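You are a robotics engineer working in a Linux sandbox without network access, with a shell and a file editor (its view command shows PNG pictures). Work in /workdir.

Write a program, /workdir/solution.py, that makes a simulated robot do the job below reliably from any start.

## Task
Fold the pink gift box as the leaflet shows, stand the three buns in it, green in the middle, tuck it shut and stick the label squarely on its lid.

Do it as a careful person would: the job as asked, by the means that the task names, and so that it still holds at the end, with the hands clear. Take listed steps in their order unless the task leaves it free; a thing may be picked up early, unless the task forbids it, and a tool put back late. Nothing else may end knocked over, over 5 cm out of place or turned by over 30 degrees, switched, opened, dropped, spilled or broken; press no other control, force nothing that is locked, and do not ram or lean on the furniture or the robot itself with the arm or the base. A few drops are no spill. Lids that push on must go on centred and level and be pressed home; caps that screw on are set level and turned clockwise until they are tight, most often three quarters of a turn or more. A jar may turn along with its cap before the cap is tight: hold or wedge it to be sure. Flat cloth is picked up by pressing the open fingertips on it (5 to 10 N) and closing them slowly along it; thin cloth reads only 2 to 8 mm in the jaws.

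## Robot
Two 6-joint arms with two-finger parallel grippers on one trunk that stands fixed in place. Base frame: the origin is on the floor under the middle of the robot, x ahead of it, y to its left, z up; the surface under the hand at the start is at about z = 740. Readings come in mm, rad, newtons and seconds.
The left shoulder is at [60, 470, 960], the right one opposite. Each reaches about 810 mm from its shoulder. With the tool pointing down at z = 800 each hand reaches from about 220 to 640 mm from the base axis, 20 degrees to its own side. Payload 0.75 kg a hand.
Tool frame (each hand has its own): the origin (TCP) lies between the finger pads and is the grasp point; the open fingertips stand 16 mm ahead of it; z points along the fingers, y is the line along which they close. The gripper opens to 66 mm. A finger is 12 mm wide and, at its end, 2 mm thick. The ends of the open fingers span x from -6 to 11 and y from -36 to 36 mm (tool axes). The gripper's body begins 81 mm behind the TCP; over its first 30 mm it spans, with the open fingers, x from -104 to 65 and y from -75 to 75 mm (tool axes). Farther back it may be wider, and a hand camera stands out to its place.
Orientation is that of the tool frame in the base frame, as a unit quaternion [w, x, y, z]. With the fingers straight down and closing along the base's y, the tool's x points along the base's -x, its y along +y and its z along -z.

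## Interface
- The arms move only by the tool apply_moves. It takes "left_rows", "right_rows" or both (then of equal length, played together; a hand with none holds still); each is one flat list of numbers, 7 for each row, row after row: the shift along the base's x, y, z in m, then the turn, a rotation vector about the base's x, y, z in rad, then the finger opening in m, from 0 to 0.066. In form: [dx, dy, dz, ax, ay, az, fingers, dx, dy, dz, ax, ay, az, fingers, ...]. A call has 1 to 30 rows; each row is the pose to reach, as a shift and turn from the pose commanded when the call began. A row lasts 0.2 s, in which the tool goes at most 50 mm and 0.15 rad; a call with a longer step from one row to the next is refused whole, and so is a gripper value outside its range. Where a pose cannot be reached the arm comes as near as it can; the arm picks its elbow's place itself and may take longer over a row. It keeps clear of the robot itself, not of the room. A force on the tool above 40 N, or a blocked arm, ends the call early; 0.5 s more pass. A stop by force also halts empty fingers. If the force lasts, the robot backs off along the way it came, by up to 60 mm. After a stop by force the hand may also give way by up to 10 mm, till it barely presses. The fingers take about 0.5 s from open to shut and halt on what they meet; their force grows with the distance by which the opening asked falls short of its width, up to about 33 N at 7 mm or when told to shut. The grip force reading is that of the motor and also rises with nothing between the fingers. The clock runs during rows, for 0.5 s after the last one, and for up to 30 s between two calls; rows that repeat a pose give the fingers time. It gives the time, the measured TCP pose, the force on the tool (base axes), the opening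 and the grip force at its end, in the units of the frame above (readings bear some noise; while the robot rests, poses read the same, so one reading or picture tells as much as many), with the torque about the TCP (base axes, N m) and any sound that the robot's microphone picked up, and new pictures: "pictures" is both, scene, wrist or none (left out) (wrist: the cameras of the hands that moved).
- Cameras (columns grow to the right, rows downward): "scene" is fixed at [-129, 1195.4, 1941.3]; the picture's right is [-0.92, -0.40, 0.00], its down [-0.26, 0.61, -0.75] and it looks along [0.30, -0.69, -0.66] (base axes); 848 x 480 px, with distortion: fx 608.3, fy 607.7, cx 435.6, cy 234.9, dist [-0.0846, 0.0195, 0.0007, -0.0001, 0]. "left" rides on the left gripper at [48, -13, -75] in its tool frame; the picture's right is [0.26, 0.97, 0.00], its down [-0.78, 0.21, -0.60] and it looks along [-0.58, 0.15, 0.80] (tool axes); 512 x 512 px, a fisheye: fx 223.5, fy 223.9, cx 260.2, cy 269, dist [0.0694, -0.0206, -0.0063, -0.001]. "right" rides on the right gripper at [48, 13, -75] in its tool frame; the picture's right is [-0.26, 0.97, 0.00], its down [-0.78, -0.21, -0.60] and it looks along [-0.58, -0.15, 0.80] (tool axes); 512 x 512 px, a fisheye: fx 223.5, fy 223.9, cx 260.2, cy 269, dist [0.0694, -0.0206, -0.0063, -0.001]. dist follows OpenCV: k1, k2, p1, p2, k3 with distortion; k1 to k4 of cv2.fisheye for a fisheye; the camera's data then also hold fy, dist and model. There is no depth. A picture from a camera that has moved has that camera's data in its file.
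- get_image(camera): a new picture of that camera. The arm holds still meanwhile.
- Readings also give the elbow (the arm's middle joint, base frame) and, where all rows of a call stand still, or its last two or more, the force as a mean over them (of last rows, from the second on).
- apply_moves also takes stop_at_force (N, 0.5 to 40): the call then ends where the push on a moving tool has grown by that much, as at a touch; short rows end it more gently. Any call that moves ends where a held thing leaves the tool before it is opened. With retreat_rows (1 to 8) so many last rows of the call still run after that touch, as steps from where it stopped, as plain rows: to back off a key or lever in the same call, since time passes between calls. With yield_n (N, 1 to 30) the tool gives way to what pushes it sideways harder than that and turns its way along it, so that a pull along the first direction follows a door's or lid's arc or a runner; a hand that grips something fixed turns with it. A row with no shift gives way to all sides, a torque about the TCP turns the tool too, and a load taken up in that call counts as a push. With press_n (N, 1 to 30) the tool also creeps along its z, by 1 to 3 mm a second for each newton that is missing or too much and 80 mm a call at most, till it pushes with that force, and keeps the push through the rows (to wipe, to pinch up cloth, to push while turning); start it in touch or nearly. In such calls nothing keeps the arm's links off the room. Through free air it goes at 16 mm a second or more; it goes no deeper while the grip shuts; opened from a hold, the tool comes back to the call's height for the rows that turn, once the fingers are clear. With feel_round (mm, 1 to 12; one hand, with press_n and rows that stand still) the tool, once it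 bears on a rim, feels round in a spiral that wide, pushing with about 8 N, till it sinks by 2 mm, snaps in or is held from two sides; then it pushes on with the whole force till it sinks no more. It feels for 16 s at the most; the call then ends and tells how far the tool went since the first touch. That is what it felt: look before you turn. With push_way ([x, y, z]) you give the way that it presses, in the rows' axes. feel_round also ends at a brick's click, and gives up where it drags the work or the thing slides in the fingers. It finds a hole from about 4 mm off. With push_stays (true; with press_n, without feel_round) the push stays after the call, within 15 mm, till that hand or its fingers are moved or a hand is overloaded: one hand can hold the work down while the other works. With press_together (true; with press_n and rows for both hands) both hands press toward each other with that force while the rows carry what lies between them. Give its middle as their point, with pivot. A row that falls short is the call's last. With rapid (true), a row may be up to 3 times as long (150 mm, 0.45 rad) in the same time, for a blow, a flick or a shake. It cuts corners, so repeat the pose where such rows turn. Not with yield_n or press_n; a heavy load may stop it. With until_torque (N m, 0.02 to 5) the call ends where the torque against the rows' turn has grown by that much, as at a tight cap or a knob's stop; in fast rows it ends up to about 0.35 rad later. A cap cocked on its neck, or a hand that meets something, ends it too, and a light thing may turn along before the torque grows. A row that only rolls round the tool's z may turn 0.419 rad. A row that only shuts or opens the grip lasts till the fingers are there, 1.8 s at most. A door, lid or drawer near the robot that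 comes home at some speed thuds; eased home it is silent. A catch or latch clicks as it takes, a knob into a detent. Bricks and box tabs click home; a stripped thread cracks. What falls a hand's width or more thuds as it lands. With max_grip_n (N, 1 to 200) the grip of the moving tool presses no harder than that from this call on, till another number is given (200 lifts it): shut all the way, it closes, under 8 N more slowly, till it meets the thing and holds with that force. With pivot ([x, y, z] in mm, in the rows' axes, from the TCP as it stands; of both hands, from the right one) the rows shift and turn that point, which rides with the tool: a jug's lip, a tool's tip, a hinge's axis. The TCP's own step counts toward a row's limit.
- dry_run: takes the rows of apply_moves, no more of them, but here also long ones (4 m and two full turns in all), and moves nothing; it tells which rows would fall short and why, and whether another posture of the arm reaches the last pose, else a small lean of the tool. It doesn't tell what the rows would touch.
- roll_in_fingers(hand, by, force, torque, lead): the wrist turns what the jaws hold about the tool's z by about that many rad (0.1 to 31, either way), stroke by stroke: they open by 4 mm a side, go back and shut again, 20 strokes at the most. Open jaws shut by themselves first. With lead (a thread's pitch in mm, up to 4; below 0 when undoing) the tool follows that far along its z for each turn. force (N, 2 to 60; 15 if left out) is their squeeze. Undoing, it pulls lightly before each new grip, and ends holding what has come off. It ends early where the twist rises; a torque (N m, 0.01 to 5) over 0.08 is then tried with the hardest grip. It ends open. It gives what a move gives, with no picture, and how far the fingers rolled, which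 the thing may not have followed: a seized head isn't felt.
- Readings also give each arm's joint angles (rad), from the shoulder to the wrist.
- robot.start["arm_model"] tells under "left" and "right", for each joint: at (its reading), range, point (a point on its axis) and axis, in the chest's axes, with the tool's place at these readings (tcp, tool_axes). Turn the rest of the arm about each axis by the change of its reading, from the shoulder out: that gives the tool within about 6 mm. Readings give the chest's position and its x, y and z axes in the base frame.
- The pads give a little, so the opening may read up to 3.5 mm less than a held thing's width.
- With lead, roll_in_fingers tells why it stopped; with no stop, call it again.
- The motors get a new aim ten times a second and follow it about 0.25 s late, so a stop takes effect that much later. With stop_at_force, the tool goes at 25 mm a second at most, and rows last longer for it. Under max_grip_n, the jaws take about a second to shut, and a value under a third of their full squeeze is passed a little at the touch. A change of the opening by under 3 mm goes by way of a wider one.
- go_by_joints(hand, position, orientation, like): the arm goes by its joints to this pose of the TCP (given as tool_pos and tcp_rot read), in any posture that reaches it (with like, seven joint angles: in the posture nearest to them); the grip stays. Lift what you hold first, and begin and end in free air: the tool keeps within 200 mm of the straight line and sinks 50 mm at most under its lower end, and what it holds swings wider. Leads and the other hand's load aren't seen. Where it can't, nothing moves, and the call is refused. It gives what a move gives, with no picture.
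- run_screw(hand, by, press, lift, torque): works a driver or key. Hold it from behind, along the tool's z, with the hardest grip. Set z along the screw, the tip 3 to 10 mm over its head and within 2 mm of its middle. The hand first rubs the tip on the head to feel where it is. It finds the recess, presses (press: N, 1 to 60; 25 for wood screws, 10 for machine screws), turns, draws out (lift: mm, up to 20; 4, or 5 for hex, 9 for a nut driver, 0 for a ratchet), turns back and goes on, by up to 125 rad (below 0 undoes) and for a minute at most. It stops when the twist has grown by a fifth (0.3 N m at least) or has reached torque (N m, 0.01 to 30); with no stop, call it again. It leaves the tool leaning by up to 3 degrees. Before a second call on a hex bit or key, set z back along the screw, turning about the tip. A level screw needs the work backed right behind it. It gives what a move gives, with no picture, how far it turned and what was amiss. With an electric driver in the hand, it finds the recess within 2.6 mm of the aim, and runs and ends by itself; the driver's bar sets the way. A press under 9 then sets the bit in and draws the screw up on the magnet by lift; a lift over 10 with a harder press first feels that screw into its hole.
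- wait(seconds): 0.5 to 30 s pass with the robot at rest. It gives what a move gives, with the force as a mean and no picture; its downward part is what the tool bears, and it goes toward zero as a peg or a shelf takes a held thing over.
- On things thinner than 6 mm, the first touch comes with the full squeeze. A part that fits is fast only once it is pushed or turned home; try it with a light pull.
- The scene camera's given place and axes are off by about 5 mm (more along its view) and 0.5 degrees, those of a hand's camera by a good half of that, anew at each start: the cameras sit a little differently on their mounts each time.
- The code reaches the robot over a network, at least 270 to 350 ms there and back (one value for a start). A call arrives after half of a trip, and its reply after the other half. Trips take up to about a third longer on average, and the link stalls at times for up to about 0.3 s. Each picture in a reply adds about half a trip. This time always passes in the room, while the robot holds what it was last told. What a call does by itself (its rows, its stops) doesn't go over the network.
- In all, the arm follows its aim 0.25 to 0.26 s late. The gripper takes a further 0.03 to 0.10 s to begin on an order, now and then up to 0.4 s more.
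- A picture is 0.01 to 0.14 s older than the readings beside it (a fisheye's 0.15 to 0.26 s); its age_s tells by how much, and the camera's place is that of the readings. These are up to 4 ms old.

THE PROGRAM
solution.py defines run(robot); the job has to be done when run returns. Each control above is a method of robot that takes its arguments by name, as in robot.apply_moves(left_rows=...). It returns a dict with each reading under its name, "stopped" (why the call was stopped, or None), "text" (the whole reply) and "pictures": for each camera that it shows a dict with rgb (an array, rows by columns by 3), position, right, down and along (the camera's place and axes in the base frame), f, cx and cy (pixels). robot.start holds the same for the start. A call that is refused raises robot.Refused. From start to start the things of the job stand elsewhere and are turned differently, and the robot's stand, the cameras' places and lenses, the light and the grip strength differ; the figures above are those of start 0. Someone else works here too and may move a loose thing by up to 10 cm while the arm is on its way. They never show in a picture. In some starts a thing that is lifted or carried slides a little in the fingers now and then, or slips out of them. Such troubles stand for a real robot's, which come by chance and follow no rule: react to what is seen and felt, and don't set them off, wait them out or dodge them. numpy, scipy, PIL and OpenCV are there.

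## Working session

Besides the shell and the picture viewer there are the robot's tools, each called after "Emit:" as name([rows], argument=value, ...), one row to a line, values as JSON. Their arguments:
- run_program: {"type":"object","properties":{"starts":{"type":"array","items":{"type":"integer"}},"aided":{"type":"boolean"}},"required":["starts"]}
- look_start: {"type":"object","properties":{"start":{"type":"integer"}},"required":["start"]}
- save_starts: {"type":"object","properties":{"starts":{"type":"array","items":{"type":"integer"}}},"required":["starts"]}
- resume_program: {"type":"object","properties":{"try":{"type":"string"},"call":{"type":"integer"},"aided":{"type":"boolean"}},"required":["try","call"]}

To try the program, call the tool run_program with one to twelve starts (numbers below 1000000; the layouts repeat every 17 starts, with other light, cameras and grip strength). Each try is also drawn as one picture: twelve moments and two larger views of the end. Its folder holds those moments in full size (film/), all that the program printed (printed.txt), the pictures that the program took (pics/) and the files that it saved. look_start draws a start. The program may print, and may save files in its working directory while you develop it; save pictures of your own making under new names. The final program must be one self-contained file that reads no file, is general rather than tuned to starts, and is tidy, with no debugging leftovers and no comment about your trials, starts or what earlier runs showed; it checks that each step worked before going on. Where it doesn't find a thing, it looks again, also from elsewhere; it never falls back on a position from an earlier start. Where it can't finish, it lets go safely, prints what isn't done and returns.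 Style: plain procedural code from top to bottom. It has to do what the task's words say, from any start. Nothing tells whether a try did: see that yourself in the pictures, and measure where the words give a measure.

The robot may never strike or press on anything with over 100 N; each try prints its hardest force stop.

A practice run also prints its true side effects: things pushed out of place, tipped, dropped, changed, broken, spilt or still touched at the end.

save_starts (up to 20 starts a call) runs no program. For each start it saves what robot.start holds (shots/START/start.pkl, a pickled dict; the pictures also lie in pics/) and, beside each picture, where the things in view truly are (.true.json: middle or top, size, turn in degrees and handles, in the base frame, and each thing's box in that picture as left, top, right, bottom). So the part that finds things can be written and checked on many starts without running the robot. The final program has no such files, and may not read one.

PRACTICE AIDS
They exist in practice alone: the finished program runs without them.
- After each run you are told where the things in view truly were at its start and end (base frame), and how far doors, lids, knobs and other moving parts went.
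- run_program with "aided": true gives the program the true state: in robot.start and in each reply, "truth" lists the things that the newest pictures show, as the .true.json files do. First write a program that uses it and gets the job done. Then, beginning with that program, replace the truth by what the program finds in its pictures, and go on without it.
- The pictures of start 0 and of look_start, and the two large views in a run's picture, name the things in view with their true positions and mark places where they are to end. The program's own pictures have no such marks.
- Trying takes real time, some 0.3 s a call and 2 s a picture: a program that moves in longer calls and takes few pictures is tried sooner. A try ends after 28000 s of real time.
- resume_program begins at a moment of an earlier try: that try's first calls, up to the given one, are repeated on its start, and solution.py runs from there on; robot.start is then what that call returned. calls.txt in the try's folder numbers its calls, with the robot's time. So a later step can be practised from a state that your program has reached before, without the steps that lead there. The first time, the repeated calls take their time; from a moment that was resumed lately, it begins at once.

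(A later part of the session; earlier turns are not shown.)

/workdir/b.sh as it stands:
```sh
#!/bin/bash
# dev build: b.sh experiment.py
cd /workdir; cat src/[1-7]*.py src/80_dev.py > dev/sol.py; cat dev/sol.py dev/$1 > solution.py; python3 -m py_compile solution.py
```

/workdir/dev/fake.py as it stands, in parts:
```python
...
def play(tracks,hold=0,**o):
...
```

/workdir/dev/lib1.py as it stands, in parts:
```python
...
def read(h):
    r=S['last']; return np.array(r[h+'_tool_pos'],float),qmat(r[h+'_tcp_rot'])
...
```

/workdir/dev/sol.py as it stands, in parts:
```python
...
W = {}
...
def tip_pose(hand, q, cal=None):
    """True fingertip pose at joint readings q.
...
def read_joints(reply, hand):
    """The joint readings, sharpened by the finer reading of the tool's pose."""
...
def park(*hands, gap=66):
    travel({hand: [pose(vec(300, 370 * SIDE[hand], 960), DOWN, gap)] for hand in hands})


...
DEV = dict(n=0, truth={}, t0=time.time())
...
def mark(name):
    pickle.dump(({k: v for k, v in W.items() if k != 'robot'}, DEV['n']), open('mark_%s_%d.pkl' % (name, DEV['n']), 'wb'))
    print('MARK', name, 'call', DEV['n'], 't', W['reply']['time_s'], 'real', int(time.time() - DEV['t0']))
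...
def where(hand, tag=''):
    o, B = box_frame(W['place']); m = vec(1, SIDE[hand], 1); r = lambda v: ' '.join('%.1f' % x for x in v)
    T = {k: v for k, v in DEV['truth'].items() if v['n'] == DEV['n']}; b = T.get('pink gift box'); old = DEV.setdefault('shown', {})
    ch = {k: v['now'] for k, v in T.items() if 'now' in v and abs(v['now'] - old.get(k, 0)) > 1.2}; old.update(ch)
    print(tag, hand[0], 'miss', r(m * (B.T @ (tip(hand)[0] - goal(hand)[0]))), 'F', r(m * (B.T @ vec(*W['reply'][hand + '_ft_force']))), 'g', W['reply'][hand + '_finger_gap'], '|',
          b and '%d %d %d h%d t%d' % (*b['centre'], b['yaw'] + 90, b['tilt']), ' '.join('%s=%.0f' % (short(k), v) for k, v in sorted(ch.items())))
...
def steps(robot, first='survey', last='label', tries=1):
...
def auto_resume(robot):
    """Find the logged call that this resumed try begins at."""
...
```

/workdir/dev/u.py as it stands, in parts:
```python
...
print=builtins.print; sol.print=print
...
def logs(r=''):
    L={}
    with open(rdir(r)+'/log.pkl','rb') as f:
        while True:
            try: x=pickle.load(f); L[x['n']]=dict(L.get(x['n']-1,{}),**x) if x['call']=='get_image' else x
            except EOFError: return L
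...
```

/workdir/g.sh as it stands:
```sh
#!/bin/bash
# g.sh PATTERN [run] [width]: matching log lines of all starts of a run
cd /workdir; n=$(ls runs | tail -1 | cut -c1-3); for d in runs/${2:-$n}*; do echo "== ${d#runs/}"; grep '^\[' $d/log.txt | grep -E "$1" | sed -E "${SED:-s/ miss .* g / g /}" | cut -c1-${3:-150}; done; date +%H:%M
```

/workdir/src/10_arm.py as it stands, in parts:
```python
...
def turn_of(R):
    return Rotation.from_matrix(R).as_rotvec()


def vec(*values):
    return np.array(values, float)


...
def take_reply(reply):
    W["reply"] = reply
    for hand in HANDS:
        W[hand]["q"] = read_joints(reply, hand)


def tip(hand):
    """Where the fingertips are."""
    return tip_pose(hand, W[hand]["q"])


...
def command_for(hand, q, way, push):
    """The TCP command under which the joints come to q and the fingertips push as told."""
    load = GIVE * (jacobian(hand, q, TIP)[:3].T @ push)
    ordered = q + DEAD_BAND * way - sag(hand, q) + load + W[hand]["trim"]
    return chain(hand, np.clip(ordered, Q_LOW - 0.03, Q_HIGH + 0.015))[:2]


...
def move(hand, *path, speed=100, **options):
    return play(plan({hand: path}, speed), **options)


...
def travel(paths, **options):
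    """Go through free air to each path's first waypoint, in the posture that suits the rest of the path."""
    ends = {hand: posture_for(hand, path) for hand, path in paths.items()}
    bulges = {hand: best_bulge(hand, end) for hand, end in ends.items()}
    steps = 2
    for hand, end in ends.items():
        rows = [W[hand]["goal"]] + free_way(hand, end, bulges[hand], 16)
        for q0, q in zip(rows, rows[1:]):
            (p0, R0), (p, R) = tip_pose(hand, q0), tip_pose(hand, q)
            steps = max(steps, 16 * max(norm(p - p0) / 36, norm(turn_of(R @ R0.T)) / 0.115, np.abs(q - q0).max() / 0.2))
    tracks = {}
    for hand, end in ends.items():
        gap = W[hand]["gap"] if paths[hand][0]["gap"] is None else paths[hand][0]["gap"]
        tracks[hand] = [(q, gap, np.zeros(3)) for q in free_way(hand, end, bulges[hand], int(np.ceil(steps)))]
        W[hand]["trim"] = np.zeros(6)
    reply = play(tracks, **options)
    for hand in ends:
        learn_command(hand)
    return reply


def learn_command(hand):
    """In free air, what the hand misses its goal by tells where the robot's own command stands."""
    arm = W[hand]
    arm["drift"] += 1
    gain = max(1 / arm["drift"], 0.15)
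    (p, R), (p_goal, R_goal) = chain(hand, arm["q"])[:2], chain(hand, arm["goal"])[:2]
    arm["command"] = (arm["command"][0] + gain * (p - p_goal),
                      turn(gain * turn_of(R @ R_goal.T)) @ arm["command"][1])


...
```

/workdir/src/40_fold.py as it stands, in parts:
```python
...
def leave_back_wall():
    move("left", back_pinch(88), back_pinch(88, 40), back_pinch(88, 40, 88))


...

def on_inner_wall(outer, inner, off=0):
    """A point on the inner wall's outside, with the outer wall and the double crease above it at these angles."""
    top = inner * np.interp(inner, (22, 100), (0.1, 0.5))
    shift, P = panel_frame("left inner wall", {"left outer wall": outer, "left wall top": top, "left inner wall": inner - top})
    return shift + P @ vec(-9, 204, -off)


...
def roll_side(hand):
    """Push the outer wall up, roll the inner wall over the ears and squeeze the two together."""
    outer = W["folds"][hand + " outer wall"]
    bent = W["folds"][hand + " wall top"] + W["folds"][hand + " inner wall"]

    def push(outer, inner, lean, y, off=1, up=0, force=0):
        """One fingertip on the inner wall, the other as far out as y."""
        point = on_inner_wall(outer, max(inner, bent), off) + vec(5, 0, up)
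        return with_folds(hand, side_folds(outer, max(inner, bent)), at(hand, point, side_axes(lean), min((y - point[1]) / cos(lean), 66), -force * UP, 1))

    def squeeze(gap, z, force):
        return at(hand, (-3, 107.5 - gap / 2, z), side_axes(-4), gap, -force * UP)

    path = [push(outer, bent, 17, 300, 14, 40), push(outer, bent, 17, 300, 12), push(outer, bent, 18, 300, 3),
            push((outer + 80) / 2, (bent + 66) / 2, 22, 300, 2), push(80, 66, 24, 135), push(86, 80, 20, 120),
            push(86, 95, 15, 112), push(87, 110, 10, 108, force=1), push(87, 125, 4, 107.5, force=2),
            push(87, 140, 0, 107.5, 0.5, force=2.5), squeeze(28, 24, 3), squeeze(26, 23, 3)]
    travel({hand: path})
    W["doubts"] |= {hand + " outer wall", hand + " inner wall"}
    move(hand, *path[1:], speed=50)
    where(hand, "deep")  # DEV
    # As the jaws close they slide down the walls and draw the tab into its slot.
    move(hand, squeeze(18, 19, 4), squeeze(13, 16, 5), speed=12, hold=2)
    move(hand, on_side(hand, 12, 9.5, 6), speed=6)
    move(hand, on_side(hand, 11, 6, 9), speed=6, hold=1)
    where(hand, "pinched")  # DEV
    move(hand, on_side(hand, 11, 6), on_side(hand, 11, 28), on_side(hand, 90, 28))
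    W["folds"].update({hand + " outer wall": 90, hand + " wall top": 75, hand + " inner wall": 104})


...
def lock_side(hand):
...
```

Emit:
run_program(starts=[1,3,6,8], aided=true)

```text
start 1: the program ran to its end; ended at 1025 s after 385 calls; force stops 0; side effects: none; picture: runs/059_start1/film.png
truly, at the start (base frame, mm): pink gift box middle [357.0, -48.0, 741.0], turned -89.0 degrees; purple cased bun middle [260.0, 358.0, 759.0], turned -86.0 degrees; green cased bun middle [447.0, 227.0, 759.0], turned -66.0 degrees; purple cased bun middle [426.0, 346.0, 759.0], turned 41.0 degrees; order label middle [495.0, -322.0, 815.0], turned -100.0 degrees; pink gift box front wall middle [277.0, -50.0, 741.0], turned to 0.0 degrees (shut 90.0, open 0.0); pink gift box left inner wall middle [352.0, 148.0, 741.0], turned to -0.0 degrees (shut 90.0, open 0.0); pink gift box right outer wall middle [360.0, -181.0, 741.0], turned to -0.0 degrees (shut 90.0, open 0.0); pink gift box back wall middle [438.0, -46.0, 741.0], turned to -0.0 degrees (shut 90.0, open 0.0); pink gift box right front ear middle [281.0, -173.0, 741.0], turned to -0.0 degrees (shut 90.0, open 0.0); pink gift box left wall top middle [353.0, 116.0, 741.0], turned to -0.0 degrees (shut 90.0, open 0.0); pink gift box right back ear middle [439.0, -169.0, 741.0], turned to 0.0 degrees (shut 90.0, open 0.0); pink gift box right wall top middle [361.0, -213.0, 741.0], turned to -0.0 degrees (shut 90.0, open 0.0); pink gift box left outer wall middle [354.0, 84.0, 741.0], turned to -0.0 degrees (shut 90.0, open 0.0); pink gift box right inner wall middle [362.0, -245.0, 741.0], turned to -0.0 degrees (shut 90.0, open 0.0); pink gift box left front ear middle [275.0,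 72.0, 741.0], turned to -0.0 degrees (shut 90.0, open 0.0)
truly, at the end (base frame, mm): pink gift box middle [380.0, -8.0, 741.0], turned -72.0 degrees; purple cased bun middle [364.0, 47.0, 762.0], turned 56.0 degrees; green cased bun middle [382.0, -6.0, 762.0], turned -52.0 degrees; purple cased bun middle [397.0, -60.0, 762.0], turned 44.0 degrees; order label middle [495.0, -322.0, 815.0], turned -100.0 degrees; pink gift box left wall top middle [349.0, 88.0, 800.0], turned to 82.7 degrees (shut 90.0, open 0.0); pink gift box left lid wing middle [349.0, 80.0, 811.0], turned to 88.0 degrees (shut 90.0, open 0.0); pink gift box left outer wall middle [348.0, 91.0, 771.0], turned to 89.6 degrees (shut 90.0, open 0.0); pink gift box lid middle [389.0, -5.0, 828.0], turned to 53.3 degrees (shut 90.0, open 0.0); pink gift box tuck flap middle [326.0, -25.0, 853.0], turned to 45.7 degrees (shut 90.0, open 0.0); pink gift box front wall middle [331.0, -23.0, 770.0], turned to 91.3 degrees (shut 90.0, open 0.0); pink gift box back wall middle [428.0, 8.0, 771.0], turned to 91.3 degrees (shut 90.0, open 0.0); label feeder middle [542.0, -331.0, 777.0], turned -100.0 degrees; pink gift box right lid wing middle [405.0, -97.0, 811.0], turned to 89.2 degrees (shut 90.0, open 0.0); pink gift box right wall top middle [410.0, -103.0, 799.0], turned to 92.0 degrees (shut 90.0, open 0.0); pink gift box right inner wall middle [409.0, -100.0, 771.0], turned to 87.3 degrees (shut 90.0, open 0.0)
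truly, parts that move: pink gift box front wall turns from 90 (shut) to 0 (open) degrees: 0 at the start, 0 to 149.2 on the way, 91.3 at the end; pink gift box left inner wall turns from 90 (shut) to 0 (open) degrees: -0 at the start, -0.1 to 101.9 on the way, 96.5 at the end; pink gift box right outer wall turns from 90 (shut) to 0 (open) degrees: -0 at the start, -1.2 to 92.9 on the way, 89.5 at the end; pink gift box back wall turns from 90 (shut) to 0 (open) degrees: -0 at the start, -0.1 to 143.6 on the way, 91.3 at the end; pink gift box right front ear turns from 90 (shut) to 0 (open) degrees: -0 at the start, -30.4 to 144 on the way, 89.5 at the end; pink gift box left wall top turns from 90 (shut) to 0 (open) degrees: -0 at the start, -0.4 to 98.1 on the way, 82.7 at the end; pink gift box right back ear turns from 90 (shut) to 0 (open) degrees: 0 at the start, -5.1 to 135.3 on the way, 89.4 at the end; pink gift box right wall top turns from 90 (shut) to 0 (open) degrees: -0 at the start, -0.3 to 98.1 on the way, 92 at the end
demand:1004 < tuck_lid:1824 < steps:2095 < dev:2119 < run:2025 Trouble('the lid stands at 53 degrees')

start 3: the program ran to its end; ended at 596 s after 204 calls; force stops 0; side effects: none; picture: runs/059_start3/film.png
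truly, at the start (base frame, mm): pink gift box middle [334.0, 21.0, 741.0], turned -113.0 degrees; purple cased bun middle [291.0, 332.0, 759.0], turned -121.0 degrees; green cased bun middle [414.0, 332.0, 759.0], turned -20.0 degrees; purple cased bun middle [573.0, 296.0, 759.0], turned 41.0 degrees; order label middle [417.0, -360.0, 815.0], turned -84.0 degrees; pink gift box back wall middle [408.0, -11.0, 741.0], turned to -0.0 degrees (shut 90.0, open 0.0); pink gift box right back ear middle [359.0, -123.0, 741.0], turned to 0.0 degrees (shut 90.0, open 0.0); pink gift box right outer wall middle [282.0, -101.0, 741.0], turned to -0.0 degrees (shut 90.0, open 0.0); pink gift box right wall top middle [270.0, -131.0, 741.0], turned to -0.0 degrees (shut 90.0, open 0.0); pink gift box front wall middle [260.0, 52.0, 741.0], turned to 0.0 degrees (shut 90.0, open 0.0); pink gift box lid middle [481.0, -41.0, 741.0], turned to -0.0 degrees (shut 90.0, open 0.0); pink gift box right front ear middle [214.0, -61.0, 741.0], turned to -0.0 degrees (shut 90.0, open 0.0); pink gift box left inner wall middle [411.0, 202.0, 741.0], turned to -0.0 degrees (shut 90.0, open 0.0); pink gift box right lid wing middle [437.0, -146.0, 741.0], turned to 0.0 degrees (shut 90.0, open 0.0); pink gift box left front ear middle [309.0, 165.0, 741.0], turned to -0.0 degrees (shut 90.0, open 0.0); pink gift box right inner wall middle [257.0, -160.0, 741.0], turned to -0.0 degrees (shut 90.0, open 0.0)
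truly, at the end (base frame, mm): pink gift box middle [364.0, 40.0, 741.0], turned -89.0 degrees; purple cased bun middle [291.0, 332.0, 759.0], turned -121.0 degrees; green cased bun middle [418.0, 391.0, 759.0], turned -11.0 degrees; purple cased bun middle [578.0, 392.0, 759.0], turned 41.0 degrees; order label middle [417.0, -360.0, 815.0], turned -84.0 degrees; pink gift box left lid wing middle [426.0, 153.0, 849.0], turned to -0.4 degrees (shut 90.0, open 0.0); pink gift box tuck flap middle [436.0, 41.0, 924.0], turned to -0.0 degrees (shut 90.0, open 0.0); pink gift box lid middle [427.0, 40.0, 849.0], turned to -0.3 degrees (shut 90.0, open 0.0); pink gift box right inner wall middle [365.0, -77.0, 805.0], turned to 70.6 degrees (shut 90.0, open 0.0); pink gift box right front ear middle [335.0, -63.0, 770.0], turned to 84.7 degrees (shut 90.0, open 0.0); pink gift box front wall middle [312.0, 39.0, 770.0], turned to 88.4 degrees (shut 90.0, open 0.0); pink gift box right wall top middle [366.0, -102.0, 789.0], turned to 33.6 degrees (shut 90.0, open 0.0); pink gift box left back ear middle [417.0, 163.0, 769.0], turned to -1.1 degrees (shut 90.0, open 0.0); pink gift box right lid wing middle [428.0, -73.0, 849.0], turned to 0.7 degrees (shut 90.0, open 0.0); pink gift box right outer wall middle [365.0, -83.0, 764.0], turned to 49.5 degrees (shut 90.0, open 0.0); pink gift box left front ear middle [305.0, 161.0, 769.0], turned to -13.4 degrees (shut 90.0, open 0.0)
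truly, parts that move: pink gift box back wall turns from 90 (shut) to 0 (open) degrees: -0 at the start, -0.1 to 143.7 on the way, 83.7 at the end; pink gift box right back ear turns from 90 (shut) to 0 (open) degrees: 0 at the start, -5.7 to 132.7 on the way, 80.9 at the end; pink gift box right outer wall turns from 90 (shut) to 0 (open) degrees: -0 at the start, -1 to 91.8 on the way, 49.5 at the end; pink gift box right wall top turns from 90 (shut) to 0 (open) degrees: -0 at the start, -0.4 to 60.3 on the way, 33.6 at the end; pink gift box front wall turns from 90 (shut) to 0 (open) degrees: 0 at the start, 0 to 149.2 on the way, 88.4 at the end; pink gift box lid turns from 90 (shut) to 0 (open) degrees: -0 at the start, -4.4 to -0 on the way, -0.3 at the end; pink gift box right front ear turns from 90 (shut) to 0 (open) degrees: -0 at the start, -29.9 to 142.2 on the way, 84.7 at the end; pink gift box left inner wall turns from 90 (shut) to 0 (open) degrees: -0 at the start, -0 to -0 on the way, -0 at the end
play:253 < travel:361 < arrive:989 < grip_back_wall:1287 < square_walls:1485 < fold_side:1466 < <lambda>:1984 < steps:2095 < dev:2119 < run:2025 Trouble("the arm stopped: row 13 (row 13: the arm can't take that pose from this posture; short by 5.0 mm and 0.07 rad)")

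start 6: the program ran to its end; ended at 1074 s after 415 calls; force stops 0; side effects: none; picture: runs/059_start6/film.png
truly, at the start (base frame, mm): pink gift box middle [339.0, 16.0, 741.0], turned -80.0 degrees; purple cased bun middle [305.0, 371.0, 759.0], turned -108.0 degrees; green cased bun middle [403.0, 310.0, 759.0], turned -19.0 degrees; purple cased bun middle [523.0, 255.0, 759.0], turned 15.0 degrees; order label middle [431.0, -343.0, 815.0], turned -87.0 degrees; pink gift box right outer wall middle [362.0, -114.0, 741.0], turned to -0.0 degrees (shut 90.0, open 0.0); pink gift box right front ear middle [282.0, -118.0, 741.0], turned to -0.0 degrees (shut 90.0, open 0.0); pink gift box right wall top middle [367.0, -146.0, 741.0], turned to -0.0 degrees (shut 90.0, open 0.0); pink gift box right back ear middle [438.0, -91.0, 741.0], turned to 0.0 degrees (shut 90.0, open 0.0); pink gift box front wall middle [260.0, 3.0, 741.0], turned to 0.0 degrees (shut 90.0, open 0.0); pink gift box back wall middle [419.0, 30.0, 741.0], turned to -0.0 degrees (shut 90.0, open 0.0); pink gift box right inner wall middle [373.0, -177.0, 741.0], turned to -0.0 degrees (shut 90.0, open 0.0); pink gift box right lid wing middle [516.0, -68.0, 741.0], turned to 0.0 degrees (shut 90.0, open 0.0); pink gift box lid middle [496.0, 43.0, 741.0], turned to -0.0 degrees (shut 90.0, open 0.0); pink gift box left outer wall middle [317.0, 147.0, 741.0], turned to -0.0 degrees (shut 90.0, open 0.0); pink gift box left front ear middle [240.0, 123.0, 741.0], turned to -0.0 degrees (shut 90.0, open 0.0)
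truly, at the end (base frame, mm): pink gift box middle [340.0, 2.0, 741.0], turned -75.0 degrees; order label middle [355.0, -36.0, 799.0], turned -76.0 degrees; label feeder middle [479.0, -341.0, 777.0], turned -87.0 degrees; pink gift box left wall top middle [315.0, 99.0, 800.0], turned to 87.1 degrees (shut 90.0, open 0.0); pink gift box left outer wall middle [314.0, 103.0, 771.0], turned to 89.5 degrees (shut 90.0, open 0.0); pink gift box right wall top middle [365.0, -95.0, 799.0], turned to 92.7 degrees (shut 90.0, open 0.0); pink gift box right front ear middle [334.0, -102.0, 771.0], turned to 89.4 degrees (shut 90.0, open 0.0); pink gift box left inner wall middle [316.0, 96.0, 772.0], turned to 92.2 degrees (shut 90.0, open 0.0); pink gift box left lid wing middle [318.0, 92.0, 776.0], turned to 88.9 degrees (shut 90.0, open 0.0); pink gift box left front ear middle [284.0, 91.0, 771.0], turned to 89.4 degrees (shut 90.0, open 0.0); pink gift box right outer wall middle [366.0, -98.0, 771.0], turned to 89.5 degrees (shut 90.0, open 0.0); pink gift box right inner wall middle [364.0, -91.0, 771.0], turned to 86.6 degrees (shut 90.0, open 0.0); pink gift box right lid wing middle [364.0, -87.0, 776.0], turned to 88.9 degrees (shut 90.0, open 0.0); pink gift box lid middle [341.0, 3.0, 797.0], turned to 91.5 degrees (shut 90.0, open 0.0); pink gift box front wall middle [288.0, -11.0, 770.0], turned to 84.4 degrees (shut 90.0, open 0.0); pink gift box tuck flap middle [293.0, -10.0, 769.0], turned to 87.9 degrees (shut 90.0, open 0.0)
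truly, parts that move: pink gift box right outer wall turns from 90 (shut) to 0 (open) degrees: -0 at the start, -1.8 to 92.2 on the way, 89.5 at the end; pink gift box right front ear turns from 90 (shut) to 0 (open) degrees: -0 at the start, -27.8 to 140.2 on the way, 89.4 at the end; pink gift box right wall top turns from 90 (shut) to 0 (open) degrees: -0 at the start, -0 to 97.5 on the way, 92.7 at the end; pink gift box right back ear turns from 90 (shut) to 0 (open) degrees: 0 at the start, -15 to 135.1 on the way, 89.4 at the end; pink gift box front wall turns from 90 (shut) to 0 (open) degrees: 0 at the start, 0 to 148.5 on the way, 84.4 at the end; pink gift box back wall turns from 90 (shut) to 0 (open) degrees: -0 at the start, -0.1 to 143.3 on the way, 91.2 at the end; pink gift box right inner wall turns from 90 (shut) to 0 (open) degrees: -0 at the start, -0 to 107.3 on the way, 86.6 at the end; pink gift box right lid wing turns from 90 (shut) to 0 (open) degrees: 0 at the start, -0.5 to 148.8 on the way, 88.9 at the end

start 8: the program ran to its end; ended at 828 s after 291 calls; force stops 0; side effects: none; picture: runs/059_start8/film.png
truly, at the start (base frame, mm): pink gift box middle [335.0, -20.0, 741.0], turned -58.0 degrees; purple cased bun middle [325.0, 218.0, 759.0], turned -51.0 degrees; green cased bun middle [398.0, 338.0, 759.0], turned -29.0 degrees; purple cased bun middle [555.0, 278.0, 759.0], turned 3.0 degrees; order label middle [415.0, -384.0, 815.0], turned -81.0 degrees; pink gift box right outer wall middle [405.0, -133.0, 741.0], turned to -0.0 degrees (shut 90.0, open 0.0); pink gift box front wall middle [267.0, -62.0, 741.0], turned to 0.0 degrees (shut 90.0, open 0.0); pink gift box right front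 ear middle [332.0, -166.0, 741.0], turned to -0.0 degrees (shut 90.0, open 0.0); pink gift box right wall top middle [422.0, -160.0, 741.0], turned to -0.0 degrees (shut 90.0, open 0.0); pink gift box back wall middle [404.0, 22.0, 741.0], turned to -0.0 degrees (shut 90.0, open 0.0); pink gift box right back ear middle [467.0, -83.0, 741.0], turned to 0.0 degrees (shut 90.0, open 0.0); pink gift box right inner wall middle [438.0, -187.0, 741.0], turned to -0.0 degrees (shut 90.0, open 0.0); pink gift box left lid wing middle [412.0, 160.0, 741.0], turned to 0.0 degrees (shut 90.0, open 0.0); pink gift box left back ear middle [339.0, 126.0, 741.0], turned to 0.0 degrees (shut 90.0, open 0.0); pink gift box left front ear middle [204.0, 43.0, 741.0], turned to -0.0 degrees (shut 90.0, open 0.0); pink gift box lid middle [471.0, 64.0, 741.0], turned to -0.0 degrees (shut 90.0, open 0.0)
truly, at the end (base frame, mm): pink gift box middle [378.0, -38.0, 741.0], turned -90.0 degrees; purple cased bun middle [275.0, 345.0, 759.0], turned -161.0 degrees; green cased bun middle [363.0, 331.0, 759.0], turned -29.0 degrees; purple cased bun middle [552.0, 391.0, 759.0], turned 22.0 degrees; order label middle [415.0, -384.0, 815.0], turned -81.0 degrees; pink gift box right lid wing middle [432.0, -151.0, 850.0], turned to 0.7 degrees (shut 90.0, open 0.0); pink gift box right wall top middle [378.0, -138.0, 800.0], turned to 86.8 degrees (shut 90.0, open 0.0); pink gift box right outer wall middle [378.0, -142.0, 771.0], turned to 89.5 degrees (shut 90.0, open 0.0); pink gift box tuck flap middle [434.0, -38.0, 925.0], turned to -0.0 degrees (shut 90.0, open 0.0); pink gift box right inner wall middle [378.0, -135.0, 772.0], turned to 92.4 degrees (shut 90.0, open 0.0);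 pink gift box right front ear middle [347.0, -138.0, 770.0], turned to 89.4 degrees (shut 90.0, open 0.0); pink gift box lid middle [432.0, -38.0, 849.0], turned to -0.2 degrees (shut 90.0, open 0.0); pink gift box front wall middle [325.0, -38.0, 770.0], turned to 86.9 degrees (shut 90.0, open 0.0); pink gift box back wall middle [430.0, -38.0, 771.0], turned to 88.5 degrees (shut 90.0, open 0.0); label feeder middle [463.0, -377.0, 777.0], turned -81.0 degrees; pink gift box left wall top middle [378.0, 62.0, 799.0], turned to 94.8 degrees (shut 90.0, open 0.0)
truly, parts that move: pink gift box right outer wall turns from 90 (shut) to 0 (open) degrees: -0 at the start, -1 to 92.4 on the way, 89.5 at the end; pink gift box front wall turns from 90 (shut) to 0 (open) degrees: 0 at the start, 0 to 149.5 on the way, 86.9 at the end; pink gift box right front ear turns from 90 (shut) to 0 (open) degrees: -0 at the start, -31.7 to 141.4 on the way, 89.4 at the end; pink gift box right wall top turns from 90 (shut) to 0 (open) degrees: -0 at the start, -0.2 to 98.2 on the way, 86.8 at the end; pink gift box back wall turns from 90 (shut) to 0 (open) degrees: -0 at the start, -0.1 to 144.4 on the way, 88.5 at the end; pink gift box right back ear turns from 90 (shut) to 0 (open) degrees: 0 at the start, -7.2 to 134.3 on the way, 89.4 at the end; pink gift box right inner wall turns from 90 (shut) to 0 (open) degrees: -0 at the start, -0.1 to 99.6 on the way, 92.4 at the end; pink gift box left lid wing turns from 90 (shut) to 0 (open) degrees: 0 at the start, -11.6 to 1.3 on the way, -0.8 at the end
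play:253 < travel:361 < park:612 < back_off:1980 < steps:2094 < dev:2119 < run:2025 Trouble("the arm stopped: row 1 (row 1: the arm can't take that pose from this posture; short by 5.0 mm and 0.017 rad)")
```

```bash
cd /workdir && ./g.sh 'TROUBLE|stopped|deep r|deep l.*WT|pinched [rl].*(WT|IW)|tab |click|lifted [rl]|held l' 059 130
```

```text
== 059_start1
[18] TROUBLE clear a bun is no longer where it was
[146] lifted r g 29.8 | 377 41 741 h0 t0 RBE=99 RFE=105 RIW=45 ROW=93 RWT=35
[156] held l g 2.4 | 378 40 742 h0 t0 BW=87 LBE=-0
[161] deep r g 26.8 | 378 40 742 h0 t0 RBE=89 RFE=89 RIW=60 ROW=89 RWT=98
[164] apply_moves {'heard': 'click'}
[164] pinched r g 9.0 | 379 40 741 h0 t0 FW=87 RIW=99 RWT=82
[168] tab r g 0.0 | 379 40 741 h0 t0 RIW=86 RWT=93
[206] lifted l g 29.8 | 375 -50 741 h0 t0 LBE=90 LFE=90 LIW=45 LOW=90 LWT=41
[210] deep l g 24.8 | 375 -50 741 h0 t0 LIW=61 LOW=89 LWT=98
[212] apply_moves {'stopped': 'stopped in row 4 (left hand): the held thing left the tool; the commanded pose is now the measured 
[214] apply_moves {'heard': 'click'}
[214] pinched l g 9.0 | 375 -50 741 h0 t0 LIW=99 LWT=81
[218] tab l g 0.0 | 375 -50 741 h0 t0 LIW=97
[221] TROUBLE left the arm stopped: row 9 (row 9: the arm can't take that pose from this posture; short by 5.0 mm and 0.035 rad)
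[372] apply_moves {'stopped': 'stopped in row 4 (right hand): the held thing left the tool; the commanded pose is now the measured
[376] TROUBLE tuck the arm stopped: row 22 (row 22: the arm can't take that pose from this posture; short by 6.0 mm and 0.035 rad)
== 059_start3
[142] lifted r g 30.4 | 369 46 741 h0 t0 RBE=95 RFE=99 RIW=54 ROW=92 RWT=28
[152] held l g 2.0 | 368 45 742 h0 t0 BW=88
[157] deep r g 26.7 | 368 45 742 h0 t0 FW=87 RBE=89 RFE=89 RIW=117 ROW=89 RWT=43
[158] apply_moves {'stopped': 'stopped in row 7 (right hand): the held thing left the tool; the commanded pose is now the measured
[161] pinched r g 8.2 | 368 43 742 h1 t0 LBE=-1 RIW=120 ROW=90 RWT=60
[167] deep r g 26.4 | 368 44 742 h0 t0 RIW=113 ROW=89 RWT=47
[169] apply_moves {'stopped': 'stopped in row 4 (right hand): the held thing left the tool; the commanded pose is now the measured
[170] apply_moves {'stopped': 'stopped in row 1 (right hand): the held thing left the tool; the commanded pose is now the measured
[172] pinched r g 8.6 | 367 42 742 h0 t0 RIW=120 ROW=90 RWT=60
[178] deep r g 25.7 | 366 43 741 h0 t0 FW=85 RIW=110 ROW=89 RWT=50
[181] pinched r g 8.2 | 366 42 742 h0 t0 RIW=119 ROW=90 RWT=60
[185] TROUBLE right the right tab has not clicked home
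[204] play:253 < travel:361 < arrive:989 < grip_back_wall:1287 < square_walls:1485 < fold_side:1466 < <lambda>:1984 < steps:2095 <
== 059_start6
[33] TROUBLE clear a bun is no longer where it was
[159] lifted r g 30.6 | 368 41 741 h0 t0 RBE=97 RFE=101 RIW=49 ROW=92 RWT=32
[169] held l g 2.1 | 367 41 742 h0 t0 BW=88 LBE=-1
[174] deep r g 29.4 | 368 41 741 h0 t0 FW=86 RBE=89 RFE=89 RIW=58 ROW=89 RWT=98
[175] apply_moves {'stopped': 'stopped in row 7 (right hand): the held thing left the tool; the commanded pose is now the measured
[177] apply_moves {'stopped': 'stopped in row 4 (right hand): the held thing left the tool; the commanded pose is now the measured
[179] pinched r g 8.4 | 368 40 742 h0 t0 RIW=100 RWT=81
[183] tab r g 0.0 | 368 40 741 h0 t0 RIW=86 RWT=94
[186] TROUBLE right the arm stopped: row 13 (row 13: the arm can't take that pose from this posture; short by 9.0 mm and 0.052 rad
[231] lifted l g 30.6 | 370 -48 741 h0 t0 LBE=90 LFE=90 LOW=90 LWT=38
[235] deep l g 26.4 | 370 -48 741 h0 t0 LIW=60 LWT=97
[238] apply_moves {'heard': 'click'}
[238] pinched l g 9.0 | 370 -48 741 h0 t0 LIW=99 LWT=81
[242] tab l g 0.0 | 370 -48 741 h0 t0 LIW=92 LWT=88
== 059_start8
[137] TROUBLE back the back wall stands at 80 degrees
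[197] lifted r g 29.9 | 375 48 741 h1 t0 RBE=98 RFE=103 RIW=46 ROW=92 RWT=34
[207] held l g 2.2 | 376 47 741 h1 t0 BW=89
[212] deep r g 26.2 | 376 47 742 h1 t0 FW=87 RBE=89 RFE=89 RIW=60 ROW=89 RWT=98
[214] apply_moves {'stopped': 'stopped in row 4 (right hand): the held thing left the tool; the commanded pose is now the measured
[216] pinched r g 8.6 | 375 44 742 h2 t0 LBE=-2 RIW=97 RWT=83
[220] tab r g 0.0 | 375 46 742 h1 t0 RIW=92 RWT=87
[223] TROUBLE right the arm stopped: row 13 (row 13: the arm can't take that pose from this posture; short by 8.0 mm and 0.052 rad
[268] lifted l g 30.1 | 378 -41 741 h0 t0 LFE=90 LOW=90 LWT=40
[272] deep l g 26.4 | 378 -41 741 h0 t0 LBE=89 LIW=59 LOW=89 LWT=98
[274] apply_moves {'stopped': 'stopped in row 4 (left hand): the held thing left the tool; the commanded pose is now the measured 
[276] apply_moves {'heard': 'click'}
[276] pinched l g 8.6 | 378 -39 741 h0 t0 LIW=99 LWT=82
[282] tab l g 0.0 | 378 -39 742 h0 t0 LIW=85 LWT=94
[285] TROUBLE left the arm stopped: row 9 (row 9: the arm can't take that pose from this posture; short by 8.0 mm and 0.035 rad)
[291] play:253 < travel:361 < park:612 < back_off:1980 < steps:2094 < dev:2119 < run:2025 Trouble("the arm stopped: row 1 (row 1: 
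07:07
```

```bash
cd /workdir && for s in 1 6; do echo == $s; grep '^\[' runs/059_start$s/log.txt | sed -n '/MARK left call/,$p' | grep -v 'buns \[\|gripped\|down l\|bun at' | sed -E 's/array|np.float(32|64)//g' | cut -c1-150; done
```

```text
== 1
[231] MARK left call 231 t 669.1 real 810
[238] see l 1 q0.79 [330   2  15] err [ 1.1 -1.3  0.1] s0.9 LIW=90/97~0
[241] see l 1 q0.86 [330   3  15] err [ 0.7 -0.3  0.1] s0.7 LIW=90/97~0
[243] boxed []
[263] see l 1 q0.75 [330   0  16] err [ 1.4 -0.2 -0.1] s0.7 LIW=90/97~0
[265] boxed [('purple', ([ -0.5, -40.9,   2.9]), (0.83))]
[286] see l 1 q0.85 [329   3  15] err [ 0.4 -0.2  0.1] s0.5 LIW=90/97~0
[288] boxed [('purple', ([-1.5, 41.5,  2.9]), (0.8)), ('purple', ([  0.3, -42.3,   2.9]), (0.84))]
[295] see l 1 q0.83 [329   2  16] err [ 0.9 -0.7  0.2] s0.5 LIW=90/97~0
[297] boxed [('purple', ([  2. , -60.1,   2.9]), (0.79)), ('purple', ([ 0.3, 60.6,  2.9]), (0.83))]
[316] see l 1 q0.83 [329   2  15] err [ 0.7 -0.   0.1] s0.5 LIW=90/97~0
[318] boxed [('purple', ([  3. , -63.3,   2.9]), (0.82)), ('purple', ([ 0.9, 62.2,  2.9]), (0.8)), ('green', ([ 4.3, -0.9,  2.9]), (0.82))]
[324] see l 1 q0.83 [329   1  16] err [ 1.1 -1.3  0.2] s0.6 LIW=90/97~0
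[326] boxed [('purple', ([  2.4, -49.7,   2.9]), (0.78)), ('purple', ([ 1.2, 62.3,  2.9]), (0.82)), ('green', ([4.1, 4.8, 2.9]), (0.75))]
[333] see l 1 q0.83 [329   2  16] err [0.8 0.1 0.3] s0.6 LIW=90/97~0
[335] boxed [('purple', ([  2.8, -54.2,   2.9]), (0.74)), ('purple', ([ 1.5, 53.9,  2.9]), (0.77)), ('green', ([ 3.4, -0.1,  2.9]), (0.73))]
[335] MARK buns call 335 t 858.2 real 983
[338] see a 1 q0.49 [326   3  13] err [-2.3  0.4 -2. ] s2.7 
[339] flap pinched r miss 0.4 -1.8 2.0 F -4.7 2.6 -0.7 g 2.0 | 332 -1 741 h16 t0 L=2
[340] flap bent r miss 0.3 -0.8 -2.9 F -3.1 0.9 6.8 g 2.0 | 364 7 741 h17 t0 BW=91 L=11 TF=88
[342] see r 1 q0.82 [352   8  17] err [-2.   3.1  0.1] s2.2 TF=47/46~1
[344] see r 2 q0.83 [354   6  17] err [ 0.   1.3 -0. ] s0.6 TF=46/46~1
[347] wings pinched l miss -1.1 0.2 -0.5 F -2.0 3.8 1.0 g 2.0 | 359 3 742 h16 t0 L=-1
[347]  r miss -1.1 -1.3 2.1 F -4.4 2.6 0.4 g 2.0 | 359 3 742 h16 t0 
[349] wings bent l miss -0.1 0.5 -0.6 F 1.2 3.6 0.7 g 2.0 | 362 4 741 h16 t0 LLW=88 RLW=87
[349]  r miss 0.7 -0.5 1.1 F -1.8 3.2 1.1 g 2.0 | 362 4 741 h16 t0 
[352] see l 1 q0.84 [360   5  15] err [-0.1 -0.9 -0. ] s0.6 LLW=46/48~1 LIW=90/96~0
[354] see r 1 q0.83 [361   7  16] err [0.4 0.7 0.4] s0.6 LIW=90/96~0 RLW=47/48~1
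[357] wings squeezed l miss -4.8 -2.6 1.0 F -2.6 4.6 1.8 g 25.6 | 363 3 741 h15 t0 LLW=146 RLW=151 TF=46
[357]  r miss -4.7 -6.9 2.7 F -4.6 3.1 0.8 g 23.6 | 363 3 741 h15 t0 
[361] see l 1 q0.85 [374  -9  16] err [ 0.5 -1.3 -0.4] s0.6 LLW=89/86~2 LIW=90/96~0
[363] see r 1 q0.83 [372  -7  16] err [-0.8  0.7  0. ] s0.6 LIW=90/96~0 RLW=92/89~1
[363] MARK lid call 363 t 952.8 real 1082
[368] see a 1 q0.42 [374  -7  17] err [2.1 0.4 0.7] s5.4 LIW=90/96~2
[369] lid down r miss -5.5 -3.1 0.4 F 5.2 -4.1 1.2 g 59.0 | 365 -13 741 h14 t0 LLW=88 L=52 RLW=89 TF=61
[370] tuck r miss -4.0 -1.3 -0.1 F -2.8 -2.7 3.4 g 49.8 | 377 -10 741 h16 t0 L=60 TF=95
[370]  l miss -0.2 -0.1 1.2 F 2.5 1.5 -0.4 g 0.0 | 377 -10 741 h16 t0 
[371] tuck r miss 1.2 -3.2 8.1 F -7.5 1.0 13.7 g 45.8 | 379 -8 741 h17 t0 FW=91 L=59 TF=102
[371]  l miss 1.9 0.1 1.9 F 3.7 1.1 -0.7 g 0.0 | 379 -8 741 h17 t0 
[372] apply_moves {'stopped': 'stopped in row 4 (right hand): the held thing left the tool; the commanded pose is now the measured one', 'stopped in r
[373] shut r miss -0.5 -0.3 1.9 F -3.1 0.9 8.8 g 44.0 | 381 -7 741 h18 t0 L=86 TF=49
[376] apply_moves {'left hand out of reach, approached as far as the arm can': "row 22 (row 22: the arm can't take that pose from this posture; short 
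[376] TROUBLE tuck the arm stopped: row 22 (row 22: the arm can't take that pose from this posture; short by 6.0 mm and 0.035 rad)
[383] see l 1 q0.62 [376  -5  17] err [-0.4  0.3 -0.6] s0.7 L=49/53~2 TF=88/46~3 LIW=90/96~0
[385] see l 2 q0.70 [375  -4  18] err [-0.7  0.7 -0.4] s0.6 L=53/53~2 TF=88/46~3 LIW=90/96~0
[385] demand:1004 < tuck_lid:1824 < steps:2095 < dev:2119 < run:2025 Trouble('the lid stands at 53 degrees')
[385] real 1144
== 6
[245] MARK left call 245 t 690.0 real 820
[252] see l 1 q0.80 [327   1  15] err [-0.6 -0.6  0.2] s0.8 
[254] see l 1 q0.83 [328   2  15] err [0.  0.5 0.1] s0.5 
[256] boxed []
[271] see l 1 q0.84 [328  -3  16] err [ 0.5 -1.  -0. ] s0.5 
[273] boxed [('purple', ([  0.4, -38.7,   2.9]), (0.72))]
[290] see l 1 q0.83 [326   1  15] err [0.1 0.5 0. ] s0.5 
[292] boxed [('purple', ([ 2.9, 38.9,  2.9]), (0.74)), ('purple', ([  1.3, -42. ,   2.9]), (0.71))]
[300] see l 1 q0.84 [326   0  15] err [ 0.3 -0.2  0.1] s0.4 
[302] boxed [('purple', ([  2.9, -55.7,   2.9]), (0.76)), ('purple', ([ 5.2, 59.8,  2.9]), (0.78))]
[321] see l 1 q0.82 [326   1  15] err [0.1 0.3 0. ] s0.5 
[323] boxed [('purple', ([  3.9, -59.7,   2.9]), (0.7)), ('purple', ([ 6.3, 64.6,  2.9]), (0.75)), ('green', ([3.9, 2.8, 2.9]), (0.78))]
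[330] see l 1 q0.82 [325   3  15] err [0.2 0.6 0.1] s0.5 
[332] boxed [('purple', ([  3.3, -60. ,   2.9]), (0.72)), ('purple', ([ 7.4, 56.5,  2.9]), (0.72)), ('green', ([3.4, 2.4, 2.9]), (0.74))]
[332] MARK buns call 332 t 839.1 real 962
[336] flap pinched r miss -0.4 -0.4 1.1 F -3.5 2.7 -0.3 g 1.8 | 322 1 742 h15 t0 L=2
[337] flap bent r miss -0.6 -2.4 -1.9 F -3.6 1.0 9.5 g 1.8 | 341 8 741 h15 t0 L=9 TF=92
[339] see r 1 q0.84 [339   6  15] err [-1.1  1.  -0.3] s2.1 TF=50/48~1
[341] see r 2 q0.84 [341   5  15] err [-0.  -0.3  0. ] s0.5 TF=49/48~1
[344] wings pinched l miss 0.6 -1.3 -0.0 F -1.9 3.2 2.7 g 1.8 | 338 4 741 h15 t0 BW=89 LLW=0 L=1
[344]  r miss -0.5 -0.9 2.3 F -5.0 2.4 1.0 g 1.8 | 338 4 741 h15 t0 
[346] wings bent l miss 0.7 0.2 -0.9 F 0.4 5.2 -0.1 g 1.8 | 340 4 742 h15 t0 LLW=87 RLW=88
[346]  r miss 1.5 -0.9 1.6 F -2.5 3.0 3.0 g 1.8 | 340 4 742 h15 t0 
[349] see l 1 q0.84 [342   4  16] err [-0.4 -1.   0.1] s0.6 LLW=47/48~1
[351] see r 1 q0.88 [343   5  16] err [ 0.1 -0.   0.5] s0.6 RLW=48/48~1
[354] wings squeezed l miss -3.6 -2.1 1.0 F -1.5 4.4 2.8 g 28.8 | 337 5 741 h16 t0 LLW=143 RLW=145 TF=48
[354]  r miss -4.0 -6.1 1.4 F -3.8 2.4 0.8 g 28.2 | 337 5 741 h16 t0 
[358] see l 1 q0.85 [345   6  16] err [ 0.7 -0.5 -0.2] s0.6 LLW=90/87~1
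[360] see r 1 q0.88 [345   7  17] err [-0.   0.9  0.3] s0.6 RLW=90/87~1
[360] MARK lid call 360 t 933.6 real 1062
[366] lid down r miss -4.8 -3.4 1.2 F 4.4 -3.7 2.4 g 58.2 | 330 2 741 h15 t0 BW=91 LLW=88 L=50 RLW=88 TF=71
[367] tuck r miss -1.7 -1.6 0.7 F -1.8 -3.2 0.9 g 48.9 | 344 5 741 h15 t0 L=57 TF=100
[367]  l miss 1.2 -0.5 1.7 F 1.3 1.2 -0.1 g 0.0 | 344 5 741 h15 t0 
[368] tuck r miss 2.6 -0.3 4.9 F -2.4 -1.5 6.1 g 44.7 | 344 5 741 h15 t0 L=60 TF=108
[368]  l miss 1.2 -0.5 1.8 F 2.3 1.8 0.1 g 0.0 | 344 5 741 h15 t0 
[369] shut r miss -0.1 1.2 -4.1 F -0.6 -0.2 4.5 g 44.7 | 342 3 741 h15 t0 FW=84 L=91 TF=88
[375] see r 1 q0.88 [343   5  16] err [-1.2  0.3  0.6] s0.6 L=97/91~5
[377] see r 2 q0.88 [344   4  16] err [-1.  -0.3  0.6] s0.6 L=95/91~4
[377] MARK tuck call 377 t 991.3 real 1112
[379] label (([ 435.5, -340.9,  815.4]), 3.1)
[381] label 52 (([ 435. , -339.8,  815.4]), 3.275)
[386] picked [(([  15.4, -362.7,  137. ]), (-12.001968153144086), 41, [854.0, 900.0])]
[388] see l 1 q0.89 [344   5  15] err [-0.1  0.7  0. ] s0.6 FW=90/84~1
[393] held 25.65097445048389 2.8653605273765677 1.625
[404] laid [(([  3.2, -42. ,  60. ]), (-0.5893211883197331), 3, [797.0, 803.0])]
[414] pressed l miss 2.0 0.6 -4.2 F 1.7 -0.5 -2.2 g 65.7 | 340 2 741 h15 t0 
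[414] end [(([  2.2, -41.7,  59. ]), (-0.5893211883197331), 3, [797.0, 801.0])]
[414] MARK label call 414 t 1070.7 real 1199
[415] real 1201
```

```bash
cd /workdir/dev && cat > t3.py <<'EOF'
from u import *
np.set_printoptions(precision=2)
for r in ('059_start1','059_start3','059_start6','059_start8','058_start1'):
    L=logs(r)
    for n,x in L.items():
        for k in x:
            if 'out of reach' in k:
                h=k.split()[0]; W.update(x['W']); p=L[n-1]
                print(r,n,h,'from',read_joints(p,h),tip_pose(h,read_joints(p,h))[0].round(),'at',read_joints(x,h),tip_pose(h,read_joints(x,h))[0].round())
EOF
python3 t3.py; grep -h 'deep r\|lifted r\|see r' ../runs/059_start3/log.txt | sed -n 7,14p | cut -c1-150;  grep -h 'deep r' ../runs/059_start[168]/log.txt | cut -c1-100
```

```text
059_start1 221 right from [ 0.97  0.36  1.78  2.65 -0.65 -0.33] [394. -81. 873.] at [ 0.77 -0.01  2.33  2.39 -0.05 -0.68] [ 373. -165.  908.]
059_start1 376 left from [ 0.51  1.05  0.91 -2.02 -1.37 -0.08] [460.  26. 826.] at [ 0.69 -0.03  2.39 -0.65 -0.02 -0.12] [373. 203. 894.]
059_start3 204 left from [ 0.87  0.33  1.85  0.18  0.55 -2.53] [364.  85. 858.] at [ 0.83  0.13  2.18 -0.12  0.03 -1.74] [386. 121. 898.]
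059_start6 186 left from [ 0.26  0.42  1.97 -1.83 -0.97  0.92] [427. 193. 862.] at [ 0.56 -0.2   2.53 -1.24 -0.02  0.85] [374. 266. 910.]
059_start8 223 left from [ 0.27  0.41  1.98 -1.88 -0.97  0.94] [427. 195. 862.] at [ 0.58 -0.19  2.52 -1.33 -0.01  0.92] [375. 268. 910.]
059_start8 285 right from [ 0.94  0.37  1.75  2.75 -0.62 -0.3 ] [396. -79. 872.] at [ 0.77  0.01  2.3   2.43 -0.05 -0.55] [ 371. -161.  906.]
059_start8 291 right from [ 0.76  0.01  2.3   2.71 -0.05 -0.83] [ 370. -163.  906.] at [ 0.75 -0.02  2.33  2.7  -0.02 -0.85] [ 369. -169.  909.]
058_start1 232 left from [ 0.82  0.34  1.83  0.28  0.55 -2.48] [373.  89. 857.] at [ 0.8   0.13  2.16 -0.02  0.03 -1.72] [389. 124. 899.]
[142] lifted r miss 0.7 -0.3 3.2 F -2.3 5.0 3.5 g 30.4 | 369 46 741 h0 t0 RBE=95 RFE=99 RIW=54 ROW=92 RWT=28
[144] see r 1 q0.79 [371  46   0] err [-0.6  0.8 -0.3] s0.9 ROW=49/49~1 RIW=25/29~3
[154] see r 1 q0.77 [370  44   0] err [-0.2 -0.5  0.3] s0.8 BW=88/88~1
[157] deep r miss -2.0 0.7 -0.6 F -0.6 -0.8 2.0 g 26.7 | 368 45 742 h0 t0 FW=87 RBE=89 RFE=89 RIW=117 ROW=89 RWT=43
[163] see r 1 q0.71 [369  35   1] err [-1.7 -6.7  0.8] s1.4 RBE=79/85~3 ROW=57/51~2 RIW=18/70~4
[165] see r 2 q0.62 [371  44   1] err [0.2 1.  0.5] s0.8 ROW=51/nan~1 RIW=18/70~4
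[167] deep r miss -1.4 0.2 0.2 F 1.0 -1.5 0.7 g 26.4 | 368 44 742 h0 t0 RIW=113 ROW=89 RWT=47
[174] see r 1 q0.74 [367  35   1] err [-2.1 -5.3  0.7] s1.3 RBE=79/85~3 ROW=55/51~1 RIW=23/71~4
[161] deep r miss -2.4 -0.2 0.6 F -0.9 0.6 1.2 g 26.8 | 378 40 742 h0 t0 RBE=89 RFE=89 RIW=60 ROW=89
[174] deep r miss -0.8 -1.3 0.8 F -0.5 0.6 2.2 g 29.4 | 368 41 741 h0 t0 FW=86 RBE=89 RFE=89 RIW=58 
[212] deep r miss -0.3 0.7 1.8 F -0.1 -1.0 2.4 g 26.2 | 376 47 742 h1 t0 FW=87 RBE=89 RFE=89 RIW=60 
```

```bash
cd /workdir && python3 - <<'EOF'
s=open('src/10_arm.py').read()
s=s.replace('''    reply = play(tracks, **options)
    for hand in ends:
        learn_command(hand)
    return reply
''','''    for hand, end in ends.items():
        if end[4] * W[hand]["goal"][4] < 0:
            tracks[hand] = flip_wrist(hand, tracks[hand])
    reply = play(tracks, **options)
    for hand in ends:
        learn_command(hand)
    return reply


def flip_wrist(hand, track):
    """Follow a track through the stretched wrist, where the arm must go by its joints; gives the rest of it."""
    arm = W[hand]
    bends = np.array([q[4] for q, _, _ in track]) * np.sign(arm["goal"][4])
    before, after = (bends > 0.2).sum(), min((bends > -0.2).sum(), len(track) - 1)
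    if before:
        play({hand: track[:before]})
    q = track[after][0]
    p, R = command_for(hand, q, np.zeros(6), np.zeros(3))
    take_reply(W["robot"].go_by_joints(hand=hand, position=p.tolist(), like=np.insert(q, 2, 0).tolist(),
                                       orientation=np.roll(Rotation.from_matrix(R).as_quat(), 1).tolist()))
    print("flip", hand, (arm["q"] - q) * 100, tip(hand)[0] - tip_pose(hand, q)[0], W["reply"]["time_s"])  # DEV
    arm.update(command=(p, R), goal=q, way=np.zeros(6), drift=0)
    return track[after:]
''')
s=s.replace('''    arm["command"] = (arm["command"][0] + gain * (p - p_goal),''','''    if gain == 1: print("drift", hand, p - p_goal, 1000 * turn_of(R @ R_goal.T))  # DEV
    arm["command"] = (arm["command"][0] + gain * (p - p_goal),''')
open('src/10_arm.py','w').write(s)
s=open('src/40_fold.py').read()
s=s.replace('def on_inner_wall(outer, inner, off=0):','def on_inner_wall(outer, inner, off=0, reach=36):').replace('vec(-9, 204, -off)','vec(-9, 168 + reach, -off)')
s=s.replace('on_inner_wall(outer, max(inner, bent), off) + vec(5, 0, up)','on_inner_wall(outer, max(inner, bent), off, np.interp(inner, (66, 125), (31, 43))) + vec(5, 0, up)')
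s=s.replace('"""One fingertip on the inner wall, the other as far out as y."""','"""One fingertip strokes the inner wall toward its edge, the other stands as far out as y."""')
s=s.replace('''push(86, 95, 15, 112), push(87, 110, 10, 108, force=1), push(87, 125, 4, 107.5, force=2),
            push(87, 140, 0, 107.5, 0.5, force=2.5), squeeze(28, 24, 3), squeeze(26, 23, 3)]''','''push(88, 95, 15, 112), push(89, 110, 10, 108, force=1), push(89, 125, 4, 107, force=2),
            push(89, 140, 0, 106.5, 0.5, force=2.5), squeeze(28, 19, 3), squeeze(26, 18, 3)]''')
s=s.replace('107.5 - gap / 2','106.5 - gap / 2').replace('squeeze(18, 19, 4), squeeze(13, 16, 5)','squeeze(18, 16, 4), squeeze(13, 14, 5)')
s=s.replace('''    move(hand, *path[1:], speed=50)
    where(hand, "deep")  # DEV''','''    move(hand, *path[1:7], speed=50)
    where(hand, "95")  # DEV
    move(hand, *path[7:9], speed=50)
    where(hand, "125")  # DEV
    move(hand, *path[9:], speed=50)
    where(hand, "deep")  # DEV''')
open('src/40_fold.py','w').write(s)
EOF
grep -n "def \|class " dev/fake.py | head -30; cat > dev/e33.py <<'EOF'
def dev(robot):
    auto_resume(robot)
    lock_side('right'); leave_back_wall(); park('left'); mark('right')
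    steps(robot,'left','buns')
EOF
echo 059 > dev/from.txt; ./b.sh e33.py; grep MARK runs/059_start3/log.txt | tail -4
```

```text
5:class Fake:
6:    class Refused(Exception): pass
7:    def __init__(f,start=9):
9:    def get_image(f,camera): return f.r
10:    def wait(f,seconds): f.t+=seconds; return f.r
11:    def apply_moves(f,**k):
22:def plan(paths,speed,begins=None):
35:def play(tracks,hold=0,**o):
37:    def note(k,v,lim,row):
88:    def restore(robot,path):
94:    def locate(hand,moves=0):
102:    def pick_bun(k,up):
104:    def stand_bun(p,h,up): sb_(p,h,up); WORLD['buns'].append((WORLD.pop('held')[0][0],p))
105:    def press_tab(h): pt(h); s.W['clicks']+=1
106:    def spread_buns(y):
110:    def fold_ear(h,w): fe(h,w); s.W['folds'][w+' wall']-=9*(h=='right')
111:    def crease_wall(*a):
[113] MARK back call 113 t 298.6 real 373
[139] MARK right_ears call 139 t 385.2 real 483
[154] MARK right_lifted call 154 t 439.9 real 543
[200] MARK right_ears call 200 t 579.7 real 718
```

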